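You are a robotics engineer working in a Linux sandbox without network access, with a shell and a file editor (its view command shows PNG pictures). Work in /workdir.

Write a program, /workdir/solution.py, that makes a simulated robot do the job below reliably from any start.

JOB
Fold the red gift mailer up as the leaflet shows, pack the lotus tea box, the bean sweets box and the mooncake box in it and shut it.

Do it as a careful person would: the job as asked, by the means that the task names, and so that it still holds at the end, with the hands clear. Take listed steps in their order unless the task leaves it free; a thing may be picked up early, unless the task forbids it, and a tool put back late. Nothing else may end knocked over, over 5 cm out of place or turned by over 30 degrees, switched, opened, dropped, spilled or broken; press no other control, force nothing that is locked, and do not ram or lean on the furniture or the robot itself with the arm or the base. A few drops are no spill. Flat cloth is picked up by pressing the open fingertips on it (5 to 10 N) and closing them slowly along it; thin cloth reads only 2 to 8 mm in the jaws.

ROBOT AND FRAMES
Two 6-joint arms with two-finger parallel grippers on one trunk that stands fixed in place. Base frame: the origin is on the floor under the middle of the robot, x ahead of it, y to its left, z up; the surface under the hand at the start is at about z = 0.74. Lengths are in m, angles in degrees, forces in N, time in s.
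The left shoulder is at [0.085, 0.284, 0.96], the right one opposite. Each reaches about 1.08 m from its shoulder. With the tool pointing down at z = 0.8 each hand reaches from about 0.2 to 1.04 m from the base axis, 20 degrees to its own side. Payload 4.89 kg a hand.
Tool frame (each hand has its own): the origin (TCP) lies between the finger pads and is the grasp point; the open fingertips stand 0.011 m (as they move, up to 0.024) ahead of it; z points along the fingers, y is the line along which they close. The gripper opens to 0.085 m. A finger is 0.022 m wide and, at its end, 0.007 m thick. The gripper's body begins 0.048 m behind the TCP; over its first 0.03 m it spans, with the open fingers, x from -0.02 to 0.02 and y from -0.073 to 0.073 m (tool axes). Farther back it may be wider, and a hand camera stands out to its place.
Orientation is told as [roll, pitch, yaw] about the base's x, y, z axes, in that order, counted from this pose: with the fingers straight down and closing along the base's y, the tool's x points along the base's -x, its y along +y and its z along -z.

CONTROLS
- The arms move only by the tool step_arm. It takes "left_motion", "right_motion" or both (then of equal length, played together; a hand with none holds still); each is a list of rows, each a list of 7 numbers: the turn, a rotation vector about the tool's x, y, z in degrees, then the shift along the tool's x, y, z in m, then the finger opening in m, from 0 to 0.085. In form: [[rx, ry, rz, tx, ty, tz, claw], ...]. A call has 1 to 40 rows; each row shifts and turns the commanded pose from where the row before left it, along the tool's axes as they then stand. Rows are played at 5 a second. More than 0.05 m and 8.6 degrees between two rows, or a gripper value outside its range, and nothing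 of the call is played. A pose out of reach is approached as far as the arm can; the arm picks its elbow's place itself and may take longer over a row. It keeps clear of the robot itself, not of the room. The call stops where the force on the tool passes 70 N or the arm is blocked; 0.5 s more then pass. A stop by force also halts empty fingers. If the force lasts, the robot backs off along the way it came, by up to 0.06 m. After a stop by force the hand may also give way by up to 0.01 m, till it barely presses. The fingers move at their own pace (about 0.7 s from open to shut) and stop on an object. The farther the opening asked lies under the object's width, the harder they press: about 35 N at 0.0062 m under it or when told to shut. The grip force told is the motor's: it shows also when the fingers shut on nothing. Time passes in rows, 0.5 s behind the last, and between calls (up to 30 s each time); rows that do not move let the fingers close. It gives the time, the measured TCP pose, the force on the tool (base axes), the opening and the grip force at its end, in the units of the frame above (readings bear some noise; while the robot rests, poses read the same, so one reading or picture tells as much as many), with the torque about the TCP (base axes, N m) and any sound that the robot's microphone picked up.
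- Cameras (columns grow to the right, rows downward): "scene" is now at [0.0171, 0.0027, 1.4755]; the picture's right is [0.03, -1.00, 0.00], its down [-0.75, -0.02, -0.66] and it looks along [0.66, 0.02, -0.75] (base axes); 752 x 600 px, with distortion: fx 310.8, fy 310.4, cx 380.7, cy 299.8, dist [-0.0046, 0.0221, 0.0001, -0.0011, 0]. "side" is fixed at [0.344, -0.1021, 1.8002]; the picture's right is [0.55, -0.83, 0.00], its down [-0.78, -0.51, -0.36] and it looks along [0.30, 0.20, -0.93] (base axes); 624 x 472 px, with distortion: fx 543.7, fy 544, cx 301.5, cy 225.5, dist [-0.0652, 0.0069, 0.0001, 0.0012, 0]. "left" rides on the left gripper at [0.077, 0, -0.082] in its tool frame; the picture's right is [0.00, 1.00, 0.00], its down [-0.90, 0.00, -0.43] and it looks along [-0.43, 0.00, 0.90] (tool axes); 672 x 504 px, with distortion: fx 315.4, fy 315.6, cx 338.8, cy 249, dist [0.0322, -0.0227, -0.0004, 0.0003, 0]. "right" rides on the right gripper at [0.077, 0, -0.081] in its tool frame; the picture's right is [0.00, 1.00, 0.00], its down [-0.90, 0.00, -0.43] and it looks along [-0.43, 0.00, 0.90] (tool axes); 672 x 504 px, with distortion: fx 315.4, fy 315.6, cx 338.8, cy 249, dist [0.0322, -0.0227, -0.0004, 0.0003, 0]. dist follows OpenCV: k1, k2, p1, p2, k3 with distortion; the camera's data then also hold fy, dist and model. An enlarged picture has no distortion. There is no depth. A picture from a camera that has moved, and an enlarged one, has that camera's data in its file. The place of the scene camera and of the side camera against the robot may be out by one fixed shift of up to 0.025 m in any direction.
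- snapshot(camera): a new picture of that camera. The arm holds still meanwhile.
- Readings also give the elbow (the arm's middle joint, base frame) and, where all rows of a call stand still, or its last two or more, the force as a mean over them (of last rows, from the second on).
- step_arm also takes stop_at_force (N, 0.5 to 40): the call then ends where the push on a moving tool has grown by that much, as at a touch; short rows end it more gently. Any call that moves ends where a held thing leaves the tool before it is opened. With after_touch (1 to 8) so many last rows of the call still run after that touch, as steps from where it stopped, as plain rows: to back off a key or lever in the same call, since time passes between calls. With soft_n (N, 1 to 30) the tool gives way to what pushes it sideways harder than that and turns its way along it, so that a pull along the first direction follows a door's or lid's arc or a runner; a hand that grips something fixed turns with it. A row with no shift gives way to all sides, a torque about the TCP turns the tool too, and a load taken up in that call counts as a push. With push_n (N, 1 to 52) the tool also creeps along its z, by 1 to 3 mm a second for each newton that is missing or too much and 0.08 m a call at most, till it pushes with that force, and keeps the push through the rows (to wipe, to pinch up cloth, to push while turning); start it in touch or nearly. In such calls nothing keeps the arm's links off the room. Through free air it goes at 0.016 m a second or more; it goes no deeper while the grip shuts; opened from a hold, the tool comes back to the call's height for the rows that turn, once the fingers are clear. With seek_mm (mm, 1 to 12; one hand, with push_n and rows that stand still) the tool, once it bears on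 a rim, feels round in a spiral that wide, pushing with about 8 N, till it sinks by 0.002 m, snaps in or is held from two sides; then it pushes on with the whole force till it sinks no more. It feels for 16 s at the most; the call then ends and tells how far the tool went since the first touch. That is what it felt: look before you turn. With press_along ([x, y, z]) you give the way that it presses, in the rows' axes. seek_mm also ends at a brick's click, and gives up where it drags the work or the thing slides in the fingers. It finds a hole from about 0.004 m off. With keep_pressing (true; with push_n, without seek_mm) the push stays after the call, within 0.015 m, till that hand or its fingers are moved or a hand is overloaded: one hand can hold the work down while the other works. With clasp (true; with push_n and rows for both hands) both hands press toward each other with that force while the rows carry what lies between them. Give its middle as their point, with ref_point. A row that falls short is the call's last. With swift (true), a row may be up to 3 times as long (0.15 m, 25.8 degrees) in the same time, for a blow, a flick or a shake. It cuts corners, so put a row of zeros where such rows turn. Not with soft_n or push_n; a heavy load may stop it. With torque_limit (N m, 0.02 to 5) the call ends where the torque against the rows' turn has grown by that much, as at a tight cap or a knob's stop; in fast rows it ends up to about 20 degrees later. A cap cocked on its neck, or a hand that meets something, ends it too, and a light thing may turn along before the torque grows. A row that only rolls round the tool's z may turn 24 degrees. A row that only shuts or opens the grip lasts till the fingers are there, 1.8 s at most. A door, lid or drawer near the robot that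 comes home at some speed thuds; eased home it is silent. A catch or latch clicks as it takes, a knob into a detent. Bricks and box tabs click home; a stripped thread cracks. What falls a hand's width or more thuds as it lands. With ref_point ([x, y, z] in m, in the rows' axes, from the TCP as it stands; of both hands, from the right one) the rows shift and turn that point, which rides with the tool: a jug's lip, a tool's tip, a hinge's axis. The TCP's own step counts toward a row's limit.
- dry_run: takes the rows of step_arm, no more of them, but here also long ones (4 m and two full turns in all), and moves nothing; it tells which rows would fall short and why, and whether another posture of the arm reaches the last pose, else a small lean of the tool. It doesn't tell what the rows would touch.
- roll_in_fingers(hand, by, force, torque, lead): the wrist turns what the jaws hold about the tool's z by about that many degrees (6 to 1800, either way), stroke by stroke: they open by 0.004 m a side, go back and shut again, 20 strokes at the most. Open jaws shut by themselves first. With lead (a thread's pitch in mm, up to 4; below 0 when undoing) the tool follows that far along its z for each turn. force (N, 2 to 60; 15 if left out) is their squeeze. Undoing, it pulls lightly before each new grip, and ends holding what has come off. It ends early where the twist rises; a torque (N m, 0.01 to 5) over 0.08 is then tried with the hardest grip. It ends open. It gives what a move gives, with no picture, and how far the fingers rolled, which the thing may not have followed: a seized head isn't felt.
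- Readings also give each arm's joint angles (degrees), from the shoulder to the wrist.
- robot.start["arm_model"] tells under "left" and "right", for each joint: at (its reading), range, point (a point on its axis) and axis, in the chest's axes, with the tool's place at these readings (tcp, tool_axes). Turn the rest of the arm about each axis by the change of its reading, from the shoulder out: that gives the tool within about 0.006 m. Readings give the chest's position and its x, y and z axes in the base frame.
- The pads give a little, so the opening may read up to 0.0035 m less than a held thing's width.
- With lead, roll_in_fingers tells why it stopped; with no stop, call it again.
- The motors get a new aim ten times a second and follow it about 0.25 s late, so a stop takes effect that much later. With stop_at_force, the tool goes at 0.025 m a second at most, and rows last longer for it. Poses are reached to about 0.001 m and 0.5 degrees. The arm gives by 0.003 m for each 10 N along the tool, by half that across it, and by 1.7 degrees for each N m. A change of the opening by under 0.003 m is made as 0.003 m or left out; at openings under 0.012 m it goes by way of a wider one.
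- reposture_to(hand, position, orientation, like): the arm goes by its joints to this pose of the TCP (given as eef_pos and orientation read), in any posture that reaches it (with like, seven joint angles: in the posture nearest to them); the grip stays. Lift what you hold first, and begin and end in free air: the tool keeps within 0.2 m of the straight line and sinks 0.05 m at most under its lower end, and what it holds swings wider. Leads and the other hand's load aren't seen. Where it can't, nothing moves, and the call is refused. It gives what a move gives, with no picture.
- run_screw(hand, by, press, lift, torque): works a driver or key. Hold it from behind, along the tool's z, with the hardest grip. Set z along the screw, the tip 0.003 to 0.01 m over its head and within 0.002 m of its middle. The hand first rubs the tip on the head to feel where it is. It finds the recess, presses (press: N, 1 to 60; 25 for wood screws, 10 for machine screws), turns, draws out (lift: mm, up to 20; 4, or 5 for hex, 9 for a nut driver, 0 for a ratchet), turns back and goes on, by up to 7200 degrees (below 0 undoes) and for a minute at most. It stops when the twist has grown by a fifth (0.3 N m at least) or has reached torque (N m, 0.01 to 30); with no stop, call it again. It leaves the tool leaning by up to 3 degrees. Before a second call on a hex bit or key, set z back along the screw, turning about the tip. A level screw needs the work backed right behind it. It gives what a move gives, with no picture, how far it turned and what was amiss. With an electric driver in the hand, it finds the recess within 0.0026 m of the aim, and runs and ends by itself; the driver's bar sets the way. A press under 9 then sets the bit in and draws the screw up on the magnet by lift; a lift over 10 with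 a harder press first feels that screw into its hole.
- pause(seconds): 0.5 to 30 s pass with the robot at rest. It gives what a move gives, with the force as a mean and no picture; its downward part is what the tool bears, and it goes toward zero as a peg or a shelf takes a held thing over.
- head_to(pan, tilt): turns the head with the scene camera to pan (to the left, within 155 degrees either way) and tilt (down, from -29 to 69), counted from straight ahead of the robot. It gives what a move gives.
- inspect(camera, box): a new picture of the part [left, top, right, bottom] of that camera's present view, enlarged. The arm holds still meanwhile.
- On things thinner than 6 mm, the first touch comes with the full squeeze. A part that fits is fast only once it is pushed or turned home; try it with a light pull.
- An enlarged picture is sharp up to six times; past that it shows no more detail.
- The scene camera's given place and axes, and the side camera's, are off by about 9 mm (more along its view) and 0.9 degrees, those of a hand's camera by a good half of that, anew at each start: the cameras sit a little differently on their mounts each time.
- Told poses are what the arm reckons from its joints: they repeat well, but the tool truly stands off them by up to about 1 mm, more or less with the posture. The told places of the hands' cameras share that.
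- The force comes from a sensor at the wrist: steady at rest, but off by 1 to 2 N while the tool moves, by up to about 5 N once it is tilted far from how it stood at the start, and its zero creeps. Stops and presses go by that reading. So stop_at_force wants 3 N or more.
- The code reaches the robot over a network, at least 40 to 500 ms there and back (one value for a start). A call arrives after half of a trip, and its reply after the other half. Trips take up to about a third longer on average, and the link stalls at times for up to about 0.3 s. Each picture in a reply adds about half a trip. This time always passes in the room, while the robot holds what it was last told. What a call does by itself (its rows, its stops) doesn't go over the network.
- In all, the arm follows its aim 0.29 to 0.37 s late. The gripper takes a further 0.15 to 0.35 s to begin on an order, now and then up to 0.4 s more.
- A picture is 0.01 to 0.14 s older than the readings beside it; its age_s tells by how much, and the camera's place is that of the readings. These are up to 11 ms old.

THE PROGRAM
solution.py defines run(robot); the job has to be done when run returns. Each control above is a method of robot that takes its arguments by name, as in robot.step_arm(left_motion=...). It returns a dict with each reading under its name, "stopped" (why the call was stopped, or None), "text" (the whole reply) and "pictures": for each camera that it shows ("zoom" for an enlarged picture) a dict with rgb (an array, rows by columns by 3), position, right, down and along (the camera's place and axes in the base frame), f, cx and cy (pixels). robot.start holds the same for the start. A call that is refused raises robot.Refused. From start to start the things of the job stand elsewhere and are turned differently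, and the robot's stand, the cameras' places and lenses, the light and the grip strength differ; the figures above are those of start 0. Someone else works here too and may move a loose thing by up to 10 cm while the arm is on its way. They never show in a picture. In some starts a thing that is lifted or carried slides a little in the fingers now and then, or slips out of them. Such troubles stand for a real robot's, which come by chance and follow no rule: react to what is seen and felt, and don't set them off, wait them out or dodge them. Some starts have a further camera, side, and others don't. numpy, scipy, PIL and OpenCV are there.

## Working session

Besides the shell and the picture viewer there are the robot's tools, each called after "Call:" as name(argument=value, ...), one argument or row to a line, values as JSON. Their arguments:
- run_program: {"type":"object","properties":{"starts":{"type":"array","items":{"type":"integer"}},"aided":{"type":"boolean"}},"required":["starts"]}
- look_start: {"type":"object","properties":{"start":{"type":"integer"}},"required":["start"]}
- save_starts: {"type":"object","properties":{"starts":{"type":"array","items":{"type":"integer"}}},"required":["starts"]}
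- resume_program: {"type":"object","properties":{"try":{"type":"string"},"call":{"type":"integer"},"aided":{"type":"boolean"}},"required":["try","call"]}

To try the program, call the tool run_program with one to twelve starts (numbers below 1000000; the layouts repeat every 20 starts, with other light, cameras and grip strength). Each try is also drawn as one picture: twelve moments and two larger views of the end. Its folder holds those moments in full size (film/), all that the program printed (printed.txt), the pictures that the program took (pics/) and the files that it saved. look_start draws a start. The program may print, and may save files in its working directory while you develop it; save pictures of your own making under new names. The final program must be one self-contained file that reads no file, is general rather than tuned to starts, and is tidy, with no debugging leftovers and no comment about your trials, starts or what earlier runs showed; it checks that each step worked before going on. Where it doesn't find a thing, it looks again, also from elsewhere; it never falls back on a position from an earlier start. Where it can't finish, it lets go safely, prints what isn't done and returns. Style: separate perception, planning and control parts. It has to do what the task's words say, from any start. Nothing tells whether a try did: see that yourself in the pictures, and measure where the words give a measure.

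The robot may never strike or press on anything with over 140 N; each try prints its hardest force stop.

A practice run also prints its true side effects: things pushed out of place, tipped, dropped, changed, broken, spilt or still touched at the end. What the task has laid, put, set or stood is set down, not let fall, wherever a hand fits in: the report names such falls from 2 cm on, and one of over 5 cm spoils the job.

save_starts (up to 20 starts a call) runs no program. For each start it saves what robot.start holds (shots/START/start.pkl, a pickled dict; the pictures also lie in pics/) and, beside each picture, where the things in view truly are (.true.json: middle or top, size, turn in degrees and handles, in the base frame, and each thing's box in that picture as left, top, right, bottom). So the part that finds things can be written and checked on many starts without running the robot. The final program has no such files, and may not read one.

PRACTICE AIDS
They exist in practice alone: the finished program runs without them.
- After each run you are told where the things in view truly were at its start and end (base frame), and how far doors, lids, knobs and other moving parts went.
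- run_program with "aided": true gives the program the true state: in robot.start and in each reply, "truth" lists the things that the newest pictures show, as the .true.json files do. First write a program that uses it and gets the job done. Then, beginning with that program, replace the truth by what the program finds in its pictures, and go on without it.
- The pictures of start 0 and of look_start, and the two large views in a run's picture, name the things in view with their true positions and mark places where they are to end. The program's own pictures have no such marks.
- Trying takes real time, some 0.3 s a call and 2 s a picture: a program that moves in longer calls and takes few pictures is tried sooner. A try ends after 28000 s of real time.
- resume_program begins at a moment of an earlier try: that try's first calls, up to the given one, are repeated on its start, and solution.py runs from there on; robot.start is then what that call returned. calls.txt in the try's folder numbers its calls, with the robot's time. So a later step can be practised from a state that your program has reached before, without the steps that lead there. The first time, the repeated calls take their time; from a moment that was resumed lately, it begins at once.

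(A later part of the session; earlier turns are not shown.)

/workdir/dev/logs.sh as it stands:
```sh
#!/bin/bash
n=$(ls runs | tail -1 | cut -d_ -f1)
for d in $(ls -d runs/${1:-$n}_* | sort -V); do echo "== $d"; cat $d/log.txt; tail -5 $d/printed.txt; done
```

Call:
run_program(
  starts=[18,38,0,58,78,98],
  aided=true,
)

```text
start 18: the program ran to its end; ended at 37 s after 19 calls; force stops 13, the hardest at 97 N; side effects: none; picture: runs/009_start18/film.png
truly, at the start (base frame, m): red gift mailer middle [0.619, -0.025, 0.741], turned -83.0 degrees; lotus tea box middle [0.548, -0.388, 0.75], turned -63.0 degrees; red gift mailer inside top [0.623, -0.024, 0.743], turned -83.0 degrees; bean sweets box middle [0.614, 0.307, 0.749], turned -77.0 degrees; mooncake box middle [0.768, 0.234, 0.751], turned -139.0 degrees; red gift mailer right inner wall middle [0.642, -0.218, 0.741], turned to 0.0 degrees (shut 90.0, open 0.0); red gift mailer right wall top middle [0.638, -0.184, 0.741], turned to 0.0 degrees (shut 90.0, open 0.0); red gift mailer left inner wall middle [0.597, 0.168, 0.741], turned to 0.0 degrees (shut 90.0, open 0.0); red gift mailer right outer wall middle [0.634, -0.149, 0.741], turned to -0.0 degrees (shut 90.0, open 0.0); red gift mailer right front ear middle [0.547, -0.149, 0.741], turned to -0.0 degrees (shut 90.0, open 0.0); red gift mailer left wall top middle [0.601, 0.134, 0.741], turned to 0.0 degrees (shut 90.0, open 0.0); red gift mailer right back ear middle [0.719, -0.129, 0.741], turned to 0.0 degrees (shut 90.0, open 0.0); red gift mailer left outer wall middle [0.605, 0.099, 0.741], turned to -0.0 degrees (shut 90.0, open 0.0); red gift mailer left front ear middle [0.52, 0.079, 0.741], turned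 to -0.0 degrees (shut 90.0, open 0.0); red gift mailer left back ear middle [0.692, 0.1, 0.741], turned to 0.0 degrees (shut 90.0, open 0.0); red gift mailer right lid wing middle [0.805, -0.109, 0.741], turned to 0.0 degrees (shut 90.0, open 0.0)
truly, at the end (base frame, m): red gift mailer middle [0.518, -0.012, 0.742], turned -90.0 degrees; lotus tea box middle [0.548, -0.388, 0.75], turned -63.0 degrees; red gift mailer inside top [0.522, -0.012, 0.743], turned -90.0 degrees; bean sweets box middle [0.614, 0.307, 0.749], turned -77.0 degrees; mooncake box middle [0.768, 0.234, 0.751], turned -139.0 degrees; red gift mailer back wall middle [0.606, -0.012, 0.741], turned to -0.0 degrees (shut 90.0, open 0.0); red gift mailer front wall middle [0.43, -0.012, 0.742], turned to 0.1 degrees (shut 90.0, open 0.0); red gift mailer right back ear middle [0.605, -0.127, 0.742], turned to 0.0 degrees (shut 90.0, open 0.0); red gift mailer right outer wall middle [0.518, -0.137, 0.742], turned to 0.0 degrees (shut 90.0, open 0.0); red gift mailer right front ear middle [0.431, -0.127, 0.742], turned to 0.1 degrees (shut 90.0, open 0.0); red gift mailer lid middle [0.692, -0.012, 0.741], turned to 0.0 degrees (shut 90.0, open 0.0); red gift mailer left back ear middle [0.605, 0.103, 0.742], turned to 0.0 degrees (shut 90.0, open 0.0); red gift mailer left outer wall middle [0.518, 0.113, 0.742], turned to 0.0 degrees (shut 90.0, open 0.0); red gift mailer right wall top middle [0.518, -0.172, 0.742], turned to -0.0 degrees (shut 90.0, open 0.0); red gift mailer left front ear middle [0.431, 0.103, 0.742], turned to 0.0 degrees (shut 90.0, open 0.0); red gift mailer right lid wing middle [0.693, -0.117, 0.742], turned to 0.0 degrees (shut 90.0, open 0.0)
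truly, parts that move: red gift mailer right inner wall turns from 90 (shut) to 0 (open) degrees: 0 at the start, 0 to 0 on the way, 0 at the end; red gift mailer right wall top turns from 90 (shut) to 0 (open) degrees: 0 at the start, 0 to 0 on the way, -0 at the end; red gift mailer left inner wall turns from 90 (shut) to 0 (open) degrees: 0 at the start, 0 to 0 on the way, 0 at the end; red gift mailer right outer wall turns from 90 (shut) to 0 (open) degrees: -0 at the start, -0 to -0 on the way, 0 at the end; red gift mailer right front ear turns from 90 (shut) to 0 (open) degrees: -0 at the start, -0 to 0.1 on the way, 0.1 at the end; red gift mailer left wall top turns from 90 (shut) to 0 (open) degrees: 0 at the start, 0 to 0 on the way, 0 at the end; red gift mailer right back ear turns from 90 (shut) to 0 (open) degrees: 0 at the start, 0 to 0 on the way, 0 at the end; red gift mailer left outer wall turns from 90 (shut) to 0 (open) degrees: -0 at the start, -0 to -0 on the way, 0 at the end

start 38: the program ran to its end; ended at 40 s after 20 calls; force stops 2, the hardest at 78 N; side effects: gift box is still touched; picture: runs/009_start38/film.png
truly, at the start (base frame, m): red gift mailer middle [0.619, -0.025, 0.741], turned -83.0 degrees; lotus tea box middle [0.548, -0.388, 0.75], turned -63.0 degrees; red gift mailer inside top [0.623, -0.025, 0.743], turned -83.0 degrees; bean sweets box middle [0.614, 0.307, 0.749], turned -77.0 degrees; mooncake box middle [0.768, 0.234, 0.751], turned -139.0 degrees; red gift mailer right front ear middle [0.547, -0.149, 0.741], turned to -0.0 degrees (shut 90.0, open 0.0); red gift mailer right outer wall middle [0.634, -0.149, 0.741], turned to -0.0 degrees (shut 90.0, open 0.0); red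 gift mailer right wall top middle [0.638, -0.184, 0.741], turned to 0.0 degrees (shut 90.0, open 0.0); red gift mailer right inner wall middle [0.642, -0.218, 0.741], turned to 0.0 degrees (shut 90.0, open 0.0); red gift mailer front wall middle [0.532, -0.035, 0.741], turned to 0.0 degrees (shut 90.0, open 0.0); red gift mailer right back ear middle [0.719, -0.129, 0.741], turned to 0.0 degrees (shut 90.0, open 0.0); red gift mailer left inner wall middle [0.597, 0.168, 0.741], turned to 0.0 degrees (shut 90.0, open 0.0); red gift mailer left wall top middle [0.601, 0.134, 0.741], turned to 0.0 degrees (shut 90.0, open 0.0); red gift mailer back wall middle [0.707, -0.015, 0.741], turned to -0.0 degrees (shut 90.0, open 0.0); red gift mailer left front ear middle [0.52, 0.079, 0.741], turned to -0.0 degrees (shut 90.0, open 0.0); red gift mailer left outer wall middle [0.605, 0.099, 0.741], turned to -0.0 degrees (shut 90.0, open 0.0)
truly, at the end (base frame, m): red gift mailer middle [0.522, -0.013, 0.741], turned -87.0 degrees; lotus tea box middle [0.548, -0.388, 0.75], turned -63.0 degrees; red gift mailer inside top [0.526, -0.013, 0.743], turned -87.0 degrees; bean sweets box middle [0.614, 0.307, 0.749], turned -77.0 degrees; mooncake box middle [0.768, 0.234, 0.751], turned -139.0 degrees; red gift mailer back wall middle [0.61, -0.009, 0.741], turned to 0.0 degrees (shut 90.0, open 0.0); red gift mailer front wall middle [0.435, -0.017, 0.742], turned to 0.1 degrees (shut 90.0, open 0.0); red gift mailer right front ear middle [0.441, -0.132, 0.742], turned to 0.1 degrees (shut 90.0, open 0.0); red gift mailer right back ear middle [0.614, -0.124, 0.742], turned to 0.0 degrees (shut 90.0, open 0.0); red gift mailer right outer wall middle [0.528, -0.138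, 0.742], turned to 0.0 degrees (shut 90.0, open 0.0); red gift mailer lid middle [0.697, -0.005, 0.741], turned to -0.0 degrees (shut 90.0, open 0.0); red gift mailer left back ear middle [0.604, 0.105, 0.742], turned to 0.0 degrees (shut 90.0, open 0.0); red gift mailer left outer wall middle [0.517, 0.111, 0.742], turned to 0.0 degrees (shut 90.0, open 0.0); red gift mailer left front ear middle [0.431, 0.097, 0.742], turned to 0.0 degrees (shut 90.0, open 0.0); red gift mailer right wall top middle [0.53, -0.173, 0.741], turned to -0.0 degrees (shut 90.0, open 0.0); red gift mailer right lid wing middle [0.702, -0.111, 0.742], turned to 0.0 degrees (shut 90.0, open 0.0)
truly, parts that move: red gift mailer right front ear turns from 90 (shut) to 0 (open) degrees: -0 at the start, -0 to 0.1 on the way, 0.1 at the end; red gift mailer right outer wall turns from 90 (shut) to 0 (open) degrees: -0 at the start, -0 to -0 on the way, 0 at the end; red gift mailer right wall top turns from 90 (shut) to 0 (open) degrees: 0 at the start, 0 to 0 on the way, -0 at the end; red gift mailer right inner wall turns from 90 (shut) to 0 (open) degrees: 0 at the start, 0 to 0 on the way, 0 at the end; red gift mailer front wall turns from 90 (shut) to 0 (open) degrees: 0 at the start, 0 to 0.1 on the way, 0.1 at the end; red gift mailer right back ear turns from 90 (shut) to 0 (open) degrees: 0 at the start, 0 to 0 on the way, 0 at the end; red gift mailer left inner wall turns from 90 (shut) to 0 (open) degrees: 0 at the start, 0 to 0 on the way, -0 at the end; red gift mailer left wall top turns from 90 (shut) to 0 (open) degrees: 0 at the start, 0 to 0 on the way, -0 at the end

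start 0: the program ran to its end; ended at 27 s after 16 calls; force stops 0; side effects: none; picture: runs/009_start0/film.png
truly, at the start (base frame, m): red gift mailer middle [0.658, -0.042, 0.741], turned -13.0 degrees; lotus tea box middle [0.617, -0.332, 0.75], turned 144.0 degrees; red gift mailer inside top [0.659, -0.038, 0.743], turned -13.0 degrees; bean sweets box middle [0.698, 0.324, 0.749], turned 160.0 degrees; mooncake box middle [0.701, 0.418, 0.751], turned -164.0 degrees; red gift mailer front wall middle [0.638, -0.127, 0.741], turned to 0.0 degrees (shut 90.0, open 0.0); red gift mailer left front ear middle [0.526, -0.1, 0.741], turned to -0.0 degrees (shut 90.0, open 0.0); red gift mailer right front ear middle [0.75, -0.153, 0.741], turned to -0.0 degrees (shut 90.0, open 0.0); red gift mailer left outer wall middle [0.536, -0.013, 0.741], turned to -0.0 degrees (shut 90.0, open 0.0); red gift mailer right outer wall middle [0.78, -0.071, 0.741], turned to -0.0 degrees (shut 90.0, open 0.0); red gift mailer left wall top middle [0.503, -0.005, 0.741], turned to -0.0 degrees (shut 90.0, open 0.0); red gift mailer tuck flap middle [0.718, 0.208, 0.741], turned to -0.0 degrees (shut 90.0, open 0.0); red gift mailer right wall top middle [0.814, -0.079, 0.741], turned to 0.0 degrees (shut 90.0, open 0.0); red gift mailer back wall middle [0.679, 0.044, 0.741], turned to -0.0 degrees (shut 90.0, open 0.0); red gift mailer left inner wall middle [0.469, 0.003, 0.741], turned to -0.0 degrees (shut 90.0, open 0.0); red gift mailer left lid wing middle [0.596, 0.152, 0.741], turned to 0.0 degrees (shut 90.0, open 0.0)
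truly, at the end (base frame, m): red gift mailer middle [0.613, -0.022, 0.742], turned -15.0 degrees; lotus tea box middle [0.617, -0.332, 0.75], turned 144.0 degrees; red gift mailer inside top [0.614, -0.018, 0.743], turned -15.0 degrees; bean sweets box middle [0.698, 0.324, 0.749], turned 160.0 degrees; mooncake box middle [0.701, 0.418, 0.751], turned -164.0 degrees; red gift mailer left inner wall middle [0.425, 0.027, 0.742], turned to -0.0 degrees (shut 90.0, open 0.0); red gift mailer right outer wall middle [0.734, -0.054, 0.742], turned to 0.0 degrees (shut 90.0, open 0.0); red gift mailer front wall middle [0.59, -0.107, 0.742], turned to 0.0 degrees (shut 90.0, open 0.0); red gift mailer back wall middle [0.635, 0.063, 0.742], turned to -0.0 degrees (shut 90.0, open 0.0); red gift mailer right front ear middle [0.702, -0.135, 0.742], turned to 0.0 degrees (shut 90.0, open 0.0); red gift mailer left wall top middle [0.458, 0.018, 0.742], turned to -0.0 degrees (shut 90.0, open 0.0); red gift mailer right back ear middle [0.746, 0.032, 0.742], turned to 0.0 degrees (shut 90.0, open 0.0); red gift mailer right wall top middle [0.767, -0.063, 0.742], turned to -0.0 degrees (shut 90.0, open 0.0); red gift mailer left outer wall middle [0.492, 0.01, 0.742], turned to 0.0 degrees (shut 90.0, open 0.0); red gift mailer right inner wall middle [0.8, -0.072, 0.742], turned to 0.0 degrees (shut 90.0, open 0.0); red gift mailer left front ear middle [0.479, -0.077, 0.742], turned to 0.0 degrees (shut 90.0, open 0.0)
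truly, parts that move: red gift mailer front wall turns from 90 (shut) to 0 (open) degrees: 0 at the start, 0 to 0 on the way, 0 at the end; red gift mailer left front ear turns from 90 (shut) to 0 (open) degrees: -0 at the start, -0 to -0 on the way, 0 at the end; red gift mailer right front ear turns from 90 (shut) to 0 (open) degrees: -0 at the start, -0 to -0 on the way, 0 at the end; red gift mailer left outer wall turns from 90 (shut) to 0 (open) degrees: -0 at the start, -0 to -0 on the way, 0 at the end; red gift mailer right outer wall turns from 90 (shut) to 0 (open) degrees: -0 at the start, -0 to -0 on the way, 0 at the end; red gift mailer left wall top turns from 90 (shut) to 0 (open) degrees: -0 at the start, -0 to -0 on the way, -0 at the end; red gift mailer tuck flap turns from 90 (shut) to 0 (open) degrees: -0 at the start, -0 to -0 on the way, -0 at the end; red gift mailer right wall top turns from 90 (shut) to 0 (open) degrees: 0 at the start, 0 to 0 on the way, -0 at the end

start 58: the program ran to its end; ended at 17 s after 10 calls; force stops 0; side effects: gift box is still touched; picture: runs/009_start58/film.png
truly, at the start (base frame, m): red gift mailer middle [0.619, -0.025, 0.741], turned -83.0 degrees; lotus tea box middle [0.548, -0.388, 0.75], turned -63.0 degrees; red gift mailer inside top [0.623, -0.025, 0.743], turned -83.0 degrees; bean sweets box middle [0.614, 0.307, 0.749], turned -77.0 degrees; mooncake box middle [0.768, 0.234, 0.751], turned -139.0 degrees; red gift mailer left inner wall middle [0.597, 0.168, 0.741], turned to 0.0 degrees (shut 90.0, open 0.0); red gift mailer left wall top middle [0.601, 0.134, 0.741], turned to 0.0 degrees (shut 90.0, open 0.0); red gift mailer right inner wall middle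 [0.642, -0.218, 0.741], turned to 0.0 degrees (shut 90.0, open 0.0); red gift mailer left front ear middle [0.52, 0.079, 0.741], turned to -0.0 degrees (shut 90.0, open 0.0); red gift mailer right wall top middle [0.638, -0.184, 0.741], turned to 0.0 degrees (shut 90.0, open 0.0); red gift mailer left outer wall middle [0.605, 0.099, 0.741], turned to -0.0 degrees (shut 90.0, open 0.0); red gift mailer right front ear middle [0.547, -0.149, 0.741], turned to -0.0 degrees (shut 90.0, open 0.0); red gift mailer right outer wall middle [0.634, -0.149, 0.741], turned to -0.0 degrees (shut 90.0, open 0.0); red gift mailer left back ear middle [0.692, 0.099, 0.741], turned to 0.0 degrees (shut 90.0, open 0.0); red gift mailer right back ear middle [0.719, -0.129, 0.741], turned to 0.0 degrees (shut 90.0, open 0.0); red gift mailer front wall middle [0.532, -0.035, 0.741], turned to 0.0 degrees (shut 90.0, open 0.0)
truly, at the end (base frame, m): red gift mailer middle [0.616, -0.027, 0.741], turned -82.0 degrees; red gift mailer inside top [0.62, -0.026, 0.743], turned -82.0 degrees; bean sweets box middle [0.614, 0.307, 0.749], turned -77.0 degrees; mooncake box middle [0.768, 0.234, 0.751], turned -139.0 degrees; red gift mailer back wall middle [0.703, -0.014, 0.741], turned to 0.0 degrees (shut 90.0, open 0.0); red gift mailer front wall middle [0.529, -0.04, 0.742], turned to 0.0 degrees (shut 90.0, open 0.0); red gift mailer left outer wall middle [0.597, 0.097, 0.742], turned to 0.0 degrees (shut 90.0, open 0.0); red gift mailer right outer wall middle [0.634, -0.15, 0.742], turned to 0.0 degrees (shut 90.0, open 0.0); red gift mailer left back ear middle [0.685, 0.1, 0.742], turned to 0.0 degrees (shut 90.0, open 0.0); red gift mailer right back ear middle [0.719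, -0.128, 0.742], turned to 0.0 degrees (shut 90.0, open 0.0); red gift mailer left front ear middle [0.513, 0.074, 0.742], turned to 0.0 degrees (shut 90.0, open 0.0); red gift mailer right front ear middle [0.547, -0.153, 0.742], turned to 0.0 degrees (shut 90.0, open 0.0); red gift mailer left wall top middle [0.592, 0.131, 0.742], turned to 0.0 degrees (shut 90.0, open 0.0); red gift mailer right wall top middle [0.639, -0.185, 0.742], turned to 0.0 degrees (shut 90.0, open 0.0); red gift mailer lid middle [0.788, -0.001, 0.741], turned to -0.0 degrees (shut 90.0, open 0.0); red gift mailer left inner wall middle [0.587, 0.165, 0.742], turned to 0.0 degrees (shut 90.0, open 0.0)
truly, parts that move: red gift mailer left inner wall turns from 90 (shut) to 0 (open) degrees: 0 at the start, 0 to 0 on the way, 0 at the end; red gift mailer left wall top turns from 90 (shut) to 0 (open) degrees: 0 at the start, 0 to 0 on the way, 0 at the end; red gift mailer right inner wall turns from 90 (shut) to 0 (open) degrees: 0 at the start, 0 to 0 on the way, 0 at the end; red gift mailer left front ear turns from 90 (shut) to 0 (open) degrees: -0 at the start, -0 to -0 on the way, 0 at the end; red gift mailer right wall top turns from 90 (shut) to 0 (open) degrees: 0 at the start, 0 to 0 on the way, 0 at the end; red gift mailer left outer wall turns from 90 (shut) to 0 (open) degrees: -0 at the start, -0 to -0 on the way, 0 at the end; red gift mailer right front ear turns from 90 (shut) to 0 (open) degrees: -0 at the start, -0 to -0 on the way, 0 at the end; red gift mailer right outer wall turns from 90 (shut) to 0 (open) degrees: -0 at the start, -0 to -0 on the way, 0 at the end

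start 78: the program ran to its end; ended at 16 s after 10 calls; force stops 0; side effects: gift box is still touched; gift box right back ear is still touched; picture: runs/009_start78/film.png
truly, at the start (base frame, m): red gift mailer middle [0.619, -0.025, 0.741], turned -83.0 degrees; lotus tea box middle [0.548, -0.388, 0.75], turned -63.0 degrees; red gift mailer inside top [0.623, -0.025, 0.743], turned -83.0 degrees; bean sweets box middle [0.614, 0.307, 0.749], turned -77.0 degrees; mooncake box middle [0.768, 0.234, 0.751], turned -139.0 degrees; red gift mailer right inner wall middle [0.642, -0.218, 0.741], turned to 0.0 degrees (shut 90.0, open 0.0); red gift mailer right wall top middle [0.638, -0.184, 0.741], turned to 0.0 degrees (shut 90.0, open 0.0); red gift mailer right outer wall middle [0.634, -0.149, 0.741], turned to -0.0 degrees (shut 90.0, open 0.0); red gift mailer right back ear middle [0.719, -0.129, 0.741], turned to 0.0 degrees (shut 90.0, open 0.0); red gift mailer right front ear middle [0.547, -0.149, 0.741], turned to -0.0 degrees (shut 90.0, open 0.0); red gift mailer right lid wing middle [0.805, -0.109, 0.741], turned to 0.0 degrees (shut 90.0, open 0.0); red gift mailer left inner wall middle [0.597, 0.168, 0.741], turned to 0.0 degrees (shut 90.0, open 0.0); red gift mailer left wall top middle [0.601, 0.134, 0.741], turned to 0.0 degrees (shut 90.0, open 0.0); red gift mailer back wall middle [0.707, -0.015, 0.741], turned to -0.0 degrees (shut 90.0, open 0.0); red gift mailer left front ear middle [0.52, 0.079, 0.741], turned to -0.0 degrees (shut 90.0, open 0.0); red gift mailer left outer wall middle [0.605, 0.099, 0.741], turned to -0.0 degrees (shut 90.0, open 0.0)
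truly, at the end (base frame, m): red gift mailer middle [0.644, -0.003, 0.741], turned -71.0 degrees; lotus tea box middle [0.548, -0.388, 0.75], turned -63.0 degrees; red gift mailer inside top [0.648, -0.001, 0.743], turned -71.0 degrees; bean sweets box middle [0.614, 0.307, 0.749], turned -77.0 degrees; mooncake box middle [0.763, 0.253, 0.751], turned -162.0 degrees; red gift mailer right back ear middle [0.763, -0.083, 0.741], turned to -0.0 degrees (shut 90.0, open 0.0); red gift mailer right outer wall middle [0.685, -0.121, 0.742], turned to 0.0 degrees (shut 90.0, open 0.0); red gift mailer right wall top middle [0.696, -0.154, 0.742], turned to 0.1 degrees (shut 90.0, open 0.0); red gift mailer back wall middle [0.727, 0.026, 0.741], turned to -0.0 degrees (shut 90.0, open 0.0); red gift mailer right lid wing middle [0.843, -0.045, 0.742], turned to 0.0 degrees (shut 90.0, open 0.0); red gift mailer right inner wall middle [0.707, -0.186, 0.742], turned to 0.1 degrees (shut 90.0, open 0.0); red gift mailer right front ear middle [0.6, -0.14, 0.742], turned to 0.0 degrees (shut 90.0, open 0.0); red gift mailer lid middle [0.809, 0.054, 0.742], turned to 0.0 degrees (shut 90.0, open 0.0); red gift mailer front wall middle [0.561, -0.031, 0.742], turned to 0.0 degrees (shut 90.0, open 0.0); red gift mailer left back ear middle [0.688, 0.134, 0.742], turned to 0.0 degrees (shut 90.0, open 0.0); red gift mailer tuck flap middle [0.887, 0.082, 0.742], turned to 0.0 degrees (shut 90.0, open 0.0)
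truly, parts that move: red gift mailer right inner wall turns from 90 (shut) to 0 (open) degrees: 0 at the start, 0 to 0.1 on the way, 0.1 at the end; red gift mailer right wall top turns from 90 (shut) to 0 (open) degrees: 0 at the start, -0.1 to 0.1 on the way, 0.1 at the end; red gift mailer right outer wall turns from 90 (shut) to 0 (open) degrees: -0 at the start, -0 to -0 on the way, 0 at the end; red gift mailer right back ear turns from 90 (shut) to 0 (open) degrees: 0 at the start, 0 to 0 on the way, -0 at the end; red gift mailer right front ear turns from 90 (shut) to 0 (open) degrees: -0 at the start, -0 to -0 on the way, 0 at the end; red gift mailer right lid wing turns from 90 (shut) to 0 (open) degrees: 0 at the start, 0 to 0 on the way, 0 at the end; red gift mailer left inner wall turns from 90 (shut) to 0 (open) degrees: 0 at the start, 0 to 0 on the way, 0 at the end; red gift mailer left wall top turns from 90 (shut) to 0 (open) degrees: 0 at the start, 0 to 0 on the way, 0 at the end

start 98: the program ran to its end; ended at 14 s after 6 calls; force stops 0; side effects: gift box right side is still touched; gift box left side is still touched; picture: runs/009_start98/film.png
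truly, at the start (base frame, m): red gift mailer middle [0.619, -0.025, 0.741], turned -83.0 degrees; lotus tea box middle [0.548, -0.388, 0.75], turned -63.0 degrees; red gift mailer inside top [0.623, -0.024, 0.743], turned -83.0 degrees; bean sweets box middle [0.614, 0.307, 0.749], turned -77.0 degrees; mooncake box middle [0.768, 0.234, 0.751], turned -139.0 degrees; red gift mailer right inner wall middle [0.642, -0.218, 0.741], turned to 0.0 degrees (shut 90.0, open 0.0); red gift mailer right wall top middle [0.638, -0.184, 0.741], turned to 0.0 degrees (shut 90.0, open 0.0); red gift mailer right outer wall middle [0.634, -0.149, 0.741], turned to -0.0 degrees (shut 90.0, open 0.0); red gift mailer right back ear middle [0.719, -0.129, 0.741], turned to 0.0 degrees (shut 90.0, open 0.0); red gift mailer right front ear middle [0.547, -0.149, 0.741], turned to -0.0 degrees (shut 90.0, open 0.0); red gift mailer left inner wall middle [0.597, 0.168, 0.741], turned to 0.0 degrees (shut 90.0, open 0.0); red gift mailer right lid wing middle [0.805, -0.109, 0.741], turned to 0.0 degrees (shut 90.0, open 0.0); red gift mailer left wall top middle [0.601, 0.134, 0.741], turned to 0.0 degrees (shut 90.0, open 0.0); red gift mailer left back ear middle [0.692, 0.1, 0.741], turned to 0.0 degrees (shut 90.0, open 0.0); red gift mailer left outer wall middle [0.605, 0.099, 0.741], turned to -0.0 degrees (shut 90.0, open 0.0); mailer leaflet middle [1.007, -0.188, 0.873], turned -97.0 degrees
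truly, at the end (base frame, m): red gift mailer middle [0.619, -0.031, 0.741], turned -112.0 degrees; lotus tea box middle [0.548, -0.388, 0.75], turned -63.0 degrees; red gift mailer inside top [0.623, -0.033, 0.743], turned -112.0 degrees; bean sweets box middle [0.614, 0.307, 0.749], turned -77.0 degrees; mooncake box middle [0.768, 0.234, 0.751], turned -139.0 degrees; red gift mailer left outer wall middle [0.666, 0.085, 0.741], turned to -0.0 degrees (shut 90.0, open 0.0); red gift mailer right outer wall middle [0.573, -0.147, 0.741], turned to -0.0 degrees (shut 90.0, open 0.0); red gift mailer left wall top middle [0.679, 0.117, 0.742], turned to 0.2 degrees (shut 90.0, open 0.0); red gift mailer right front ear middle [0.496, -0.106, 0.742], turned to 0.0 degrees (shut 90.0, open 0.0); red gift mailer left back ear middle [0.743, 0.043, 0.742], turned to 0.0 degrees (shut 90.0, open 0.0); red gift mailer right wall top middle [0.56, -0.18, 0.742], turned to 0.1 degrees (shut 90.0, open 0.0); red gift mailer left inner wall middle [0.691, 0.149, 0.742], turned to 0.0 degrees (shut 90.0, open 0.0); red gift mailer right inner wall middle [0.548, -0.212, 0.742], turned to 0.0 degrees (shut 90.0, open 0.0); red gift mailer left front ear middle [0.582, 0.108, 0.742], turned to 0.0 degrees (shut 90.0, open 0.0); red gift mailer right back ear middle [0.657, -0.17, 0.742], turned to 0.0 degrees (shut 90.0, open 0.0); red gift mailer front wall middle [0.538, 0.001, 0.742], turned to 0.0 degrees (shut 90.0, open 0.0)
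truly, parts that move: red gift mailer right inner wall turns from 90 (shut) to 0 (open) degrees: 0 at the start, 0 to 0 on the way, 0 at the end; red gift mailer right wall top turns from 90 (shut) to 0 (open) degrees: 0 at the start, 0 to 0.1 on the way, 0.1 at the end; red gift mailer right outer wall turns from 90 (shut) to 0 (open) degrees: -0 at the start, -0 to -0 on the way, -0 at the end; red gift mailer right back ear turns from 90 (shut) to 0 (open) degrees: 0 at the start, 0 to 0 on the way, 0 at the end; red gift mailer right front ear turns from 90 (shut) to 0 (open) degrees: -0 at the start, -0 to -0 on the way, 0 at the end; red gift mailer left inner wall turns from 90 (shut) to 0 (open) degrees: 0 at the start, 0 to 0 on the way, 0 at the end; red gift mailer right lid wing turns from 90 (shut) to 0 (open) degrees: 0 at the start, 0 to 0 on the way, 0 at the end; red gift mailer left wall top turns from 90 (shut) to 0 (open) degrees: 0 at the start, 0 to 0.2 on the way, 0.2 at the end
```

```bash
cd /workdir; dev/logs.sh | cut -c1-250 | awk '/^==/{n=0} {n++; if(n<13) print}'
```

```text
== runs/009_start0
press t3.7/11 | l [-229.8, 200.0, 199.9] F[0.1, -0.2, 0.0] | r [0.4, -0.2, 2.0] F[-0.2, -1.0, 4.4]  [0.0, 0.0, 1.0] -13.0 0 {}
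slid t5.9/27 | l [-95.9, 204.6, 199.9] F[0.0, -0.1, -0.2] | r [0.2, 0.4, 2.2] F[0.3, 0.0, 5.0]  [38.0, -22.0, 1.0] -15.0 0 {}
up t7.2/34 | l [-188.2, 184.2, 200.0] F[-0.3, -0.2, -0.1] | r [-42.5, 11.6, 30.1] F[0.5, -0.5, -0.4]  [0.0, 0.0, 2.0] -15.0 0 {}
near t10.6/46 | l [-257.8, -0.5, -3.1] F[-0.9, 0.6, 0.9] | r [29.6, -0.6, 10.2] F[0.7, 0.3, 0.5] ["left hand out of reach, approached as far as the arm can: row 13 (row 13: the arm would meet the robot's body; short by 0.024 m and 0.0 degrees)"] [0.0
press t11.7/50 | l [-257.9, -0.5, -3.0] F[-0.8, 0.5, 1.1] | r [29.9, -0.4, 8.3] F[0.3, 0.3, 0.7] ["left hand out of reach, approached as far as the arm can: row 1 (row 1: the arm would meet the robot's body; short by 0.009 m and 0.0 degrees)"] [0.0, 
a0 t13.4/58 | l [-250.8, -0.5, 16.4] F[-0.8, 0.4, -0.4] | r [30.0, -0.5, 8.3] F[1.0, -0.0, 0.8]  [0.0, 0.0, 2.0] -15.0 0 {}
a10 t14.7/62 | l [-250.0, 0.2, 36.1] F[-0.9, 0.6, 0.1] | r [30.0, -0.5, 8.2] F[0.7, 1.1, 0.9]  [0.0, 0.0, 2.0] -15.0 0 {}
a20 t15.9/65 | l [-244.4, 0.2, 55.8] F[-0.8, 0.6, 0.4] | r [30.0, -0.4, 8.3] F[0.8, 0.7, 0.9]  [0.0, 0.0, 2.0] -15.0 0 {}
a30 t17.2/69 | l [-235.8, 0.5, 74.0] F[-1.4, 0.5, 0.1] | r [30.0, -0.5, 8.3] F[0.8, 0.8, 0.9]  [0.0, 0.0, 2.0] -15.0 0 {}
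a45 t18.7/75 | l [-217.7, -0.0, 98.0] F[-1.4, 0.8, 0.4] | r [30.0, -0.4, 8.3] F[0.6, 0.6, 0.8]  [0.0, 0.0, 2.0] -15.0 0 {}
a60 t20.1/80 | l [-194.1, 0.0, 115.9] F[-1.1, 0.2, 0.1] | r [29.9, -0.4, 8.3] F[0.8, 0.7, 0.7]  [0.0, 0.0, 2.0] -15.0 0 {}
== runs/009_start18
press t4.5/15 | l [-229.4, -160.5, 201.0] F[0.2, -0.0, 0.2] | r [0.4, 0.5, 3.2] F[0.3, -1.8, 6.9]  [0.0, 0.0, 1.0] -83.0 0 {}
slid t7.3/38 | l [-183.1, -47.2, 200.9] F[0.3, -0.3, 0.4] | r [1.0, 1.1, 3.2] F[0.2, 1.3, 7.6]  [13.0, 36.0, 1.0] -90.0 0 {}
up t8.5/45 | l [-196.1, -83.1, 200.9] F[-0.2, 0.1, 0.0] | r [-11.9, -35.9, 29.8] F[-0.2, 0.0, -0.4]  [0.0, 0.0, 2.0] -90.0 0 {}
STOP stopped in row 10 (left hand): the force on the tool passed its limit at 70 N (the readings are from after the stop); the commanded pose is now the measured one
near t13.0/61 | l [24.4, -142.9, -18.9] F[-3.7, -1.3, 0.5] | r [14.4, 35.3, 8.5] F[3.8, -2.4, 9.8] ['stops so far: 1, the hardest at 70 N'] [0.0, 0.0, 1.0] -90.0 0 {}
STOP stopped in row 3 (left hand): the force on the tool passed its limit at 76 N (the readings are from after the stop); the commanded pose is now the measured one
fold10 t14.4/69 | l [24.1, -143.3, -18.2] F[-3.3, -5.5, 3.2] | r [14.4, 36.3, 8.8] F[1.8, -0.6, 3.7] ['stops so far: 2, the hardest at 76 N', 'stopped in row 3 (left hand): the force on the tool passed its limit at 76 N (the readings are from after t
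STOP stopped in row 3 (left hand): the force on the tool passed its limit at 78 N (the readings are from after the stop); the commanded pose is now the measured one
rel-15 t15.9/77 | l [24.0, -143.2, -18.4] F[-3.6, -5.6, 3.5] | r [14.3, 36.5, 8.8] F[1.0, -0.2, 2.4] ['stops so far: 3, the hardest at 78 N', 'stopped in row 3 (left hand): the force on the tool passed its limit at 78 N (the readings are from after t
STOP stopped in row 3 (left hand): the force on the tool passed its limit at 76 N (the readings are from after the stop); the commanded pose is now the measured one
fold30 t17.3/85 | l [24.0, -143.2, -18.5] F[-3.3, -5.4, 2.7] | r [14.3, 36.6, 8.8] F[1.2, -1.5, 3.8] ['stops so far: 4, the hardest at 78 N', 'stopped in row 3 (left hand): the force on the tool passed its limit at 76 N (the readings are from after t
== runs/009_start38
press t3.5/11 | l [-230.3, -160.0, 200.5] F[-0.0, -0.2, 0.4] | r [0.2, 0.2, 2.6] F[0.3, -1.9, 6.9]  [0.0, 0.0, 1.0] -83.0 0 {}
slid t6.0/31 | l [-184.0, -46.9, 200.5] F[-0.2, 0.0, 0.5] | r [0.6, 1.2, 2.4] F[0.9, 1.4, 6.7]  [13.0, 43.0, 1.0] -87.0 0 {}
up t6.9/38 | l [-201.5, -78.3, 200.4] F[-0.2, -0.1, 0.6] | r [-14.4, -41.3, 29.7] F[-0.1, -0.1, -0.3]  [0.0, 0.0, 2.0] -87.0 0 {}
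STOP stopped in row 10 (left hand): the force on the tool passed its limit at 70 N (the readings are from after the stop); the commanded pose is now the measured one
near t10.9/51 | l [24.3, -147.4, -5.2] F[1.5, -2.8, 1.7] | r [15.2, 35.8, 7.9] F[0.5, -1.8, 9.1] ['stops so far: 1, the hardest at 70 N'] [0.0, 0.0, 1.0] -87.0 0 {}
STOP stopped in row 3 (left hand): the force on the tool passed its limit at 78 N (the readings are from after the stop); the commanded pose is now the measured one
fold20 t11.9/57 | l [25.7, -142.8, -0.6] F[-0.9, -3.7, 8.2] | r [15.1, 36.2, 8.3] F[-0.4, -1.6, 5.7] ['stops so far: 2, the hardest at 78 N', 'stopped in row 3 (left hand): the force on the tool passed its limit at 78 N (the readings are from after t
fold45 t13.5/65 | l [24.7, -105.6, 24.4] F[0.8, -2.9, 1.6] | r [15.2, 36.8, 8.0] F[-0.5, -0.1, 4.0] ['stops so far: 2, the hardest at 78 N'] [0.0, 1.0, 1.0] -87.0 0 {}
fold70 t15.1/74 | l [25.0, -87.0, 36.9] F[1.5, -2.6, 1.2] | r [15.2, 36.8, 8.0] F[-0.5, -0.1, 4.0] ['stops so far: 2, the hardest at 78 N'] [0.0, 1.0, 1.0] -87.0 0 {}
fold95 t16.6/81 | l [25.4, -64.3, 40.8] F[1.7, -2.5, 1.6] | r [15.2, 36.9, 8.0] F[-0.2, 0.1, 3.9] ['stops so far: 2, the hardest at 78 N'] [0.0, 1.0, 1.0] -87.0 0 {}
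fold120 t18.1/88 | l [25.4, -43.0, 34.7] F[1.0, -3.0, 2.2] | r [15.2, 36.9, 8.0] F[-0.4, 0.1, 3.6] ['stops so far: 2, the hardest at 78 N'] [0.0, 1.0, 1.0] -87.0 0 {}
== runs/009_start58
press t4.1/12 | l [-330.1, -100.0, 249.6] F[0.3, -0.0, -0.2] | r [-0.2, 0.1, 2.7] F[0.6, -1.6, 5.5]  [0.0, 0.0, 1.0] -83.0 0 {}
rot20 t5.6/21 | l [-330.1, -100.0, 249.5] F[0.7, -0.1, -0.1] | r [-0.5, 0.9, 2.5] F[0.2, -0.2, 5.0]  [1.0, -0.0, 1.0] -83.0 0 {}
rot40 t7.0/32 | l [-330.1, -100.0, 249.6] F[0.5, -0.1, -0.4] | r [-0.1, 0.3, 2.5] F[0.7, -1.2, 5.9]  [1.0, -0.0, 1.0] -82.0 0 {}
rot60 t8.5/41 | l [-330.1, -100.0, 249.6] F[0.8, 0.0, -0.5] | r [-0.3, 0.6, 2.5] F[-0.3, -1.0, 5.5]  [2.0, 1.0, 1.0] -82.0 0 {}
rot20 t10.3/53 | l [-330.1, -100.0, 249.6] F[0.6, 0.0, -0.2] | r [-0.5, 0.5, 2.5] F[0.5, -0.4, 5.6]  [2.0, -0.0, 1.0] -83.0 0 {}
rot-20 t12.4/66 | l [-330.1, -100.0, 249.6] F[0.6, 0.1, -0.3] | r [-0.5, 0.7, 2.5] F[0.3, -0.1, 5.8]  [1.0, -2.0, 1.0] -84.0 0 {}
light t13.5/72 | l [-330.1, -99.9, 249.5] F[0.8, -0.2, -0.6] | r [-0.5, 0.7, 2.5] F[0.6, 0.2, 4.1]  [1.0, -2.0, 1.0] -84.0 0 {}
rot20 t15.5/84 | l [-330.1, -99.9, 249.5] F[0.7, 0.3, -0.6] | r [-0.5, 0.3, 2.6] F[0.0, 0.0, 3.1]  [2.0, -3.0, 1.0] -83.0 0 {}
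rot60 t17.4/96 | l [-330.1, -99.9, 249.5] F[0.4, -0.5, -0.5] | r [-0.4, 0.1, 2.6] F[0.7, 0.0, 3.8]  [2.0, -3.0, 1.0] -82.0 0 {}
== runs/009_start78
press t3.3/12 | l [-329.8, -100.0, 250.2] F[0.9, 0.1, 0.6] | r [123.8, 0.0, 2.9] F[0.4, -2.8, 6.9]  [0.0, 0.0, 1.0] -83.0 0 {}
rot20 t4.7/23 | l [-329.8, -100.0, 250.2] F[1.0, 0.2, 0.6] | r [116.8, 42.3, 2.9] F[0.9, -2.5, 7.3]  [-3.0, 12.0, 1.0] -74.0 0 {}
rot40 t6.1/35 | l [-329.8, -100.1, 250.2] F[0.4, -0.3, 0.7] | r [95.1, 79.7, 2.9] F[2.3, -2.7, 8.0]  [-9.0, 22.0, 2.0] -65.0 0 {}
rot60 t7.4/50 | l [-329.8, -100.1, 250.2] F[0.6, -0.2, 0.4] | r [62.9, 107.6, 2.7] F[2.6, -2.1, 7.8]  [-20.0, 30.0, 1.0] -58.0 0 {}
rot20 t9.2/65 | l [-329.7, -99.9, 250.2] F[0.7, -0.5, 0.5] | r [115.4, 43.9, 2.9] F[-2.3, 1.7, 7.3]  [-2.0, 13.0, 1.0] -74.0 0 {}
rot-20 t11.2/81 | l [-329.8, -99.9, 250.1] F[1.3, -0.1, 0.2] | r [116.1, -40.5, 2.6] F[0.6, 3.1, 6.4]  [-5.0, -9.0, 1.0] -94.0 0 {}
light t12.1/90 | l [-329.8, -99.9, 250.1] F[0.9, -0.1, 0.0] | r [116.2, -41.5, 2.7] F[-0.5, 1.2, 3.8]  [-4.0, -11.0, 1.0] -94.0 0 {}
rot20 t13.9/103 | l [-329.8, -99.9, 250.1] F[0.8, -0.3, 0.2] | r [116.5, 42.1, 2.8] F[0.5, -1.8, 3.6]  [-5.0, 12.0, 2.0] -82.0 0 {}
rot60 t15.6/115 | l [-329.8, -99.9, 250.2] F[1.0, -0.3, 0.2] | r [61.9, 106.9, 2.8] F[1.5, -0.7, 3.0]  [-19.0, 27.0, 2.0] -71.0 0 {}
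== runs/009_start98
press t4.2/13 | l [-125.2, 0.1, 3.4] F[-0.5, 0.3, 3.4] | r [124.9, -0.6, 3.0] F[1.3, -0.5, 3.3]  [0.0, 0.0, 1.0] -83.0 0 {}
rot20 t6.6/32 | l [-117.3, -41.8, 3.5] F[-1.4, 1.3, 3.1] | r [117.5, 41.5, 3.3] F[2.3, -0.5, 1.8]  [2.0, -3.0, 2.0] -68.0 0 {}
rot45 t9.0/52 | l [-88.2, -88.2, 3.3] F[-2.1, 1.8, 3.5] | r [88.4, 87.9, 3.0] F[2.7, 0.4, 3.8]  [7.0, -5.0, 2.0] -50.0 0 {}
rot0 t11.4/70 | l [-124.9, -0.3, 3.1] F[-0.4, -2.2, 4.9] | r [124.9, 0.6, 3.1] F[1.1, 2.6, 3.6]  [4.0, -5.0, 1.0] -80.0 0 {}
rot-45 t13.8/89 | l [-88.2, 88.6, 3.2] F[-2.3, -0.4, 5.3] | r [88.8, -88.7, 3.4] F[1.9, 1.3, 2.1]  [6.0, -1.0, 2.0] -112.0 0 {}
```

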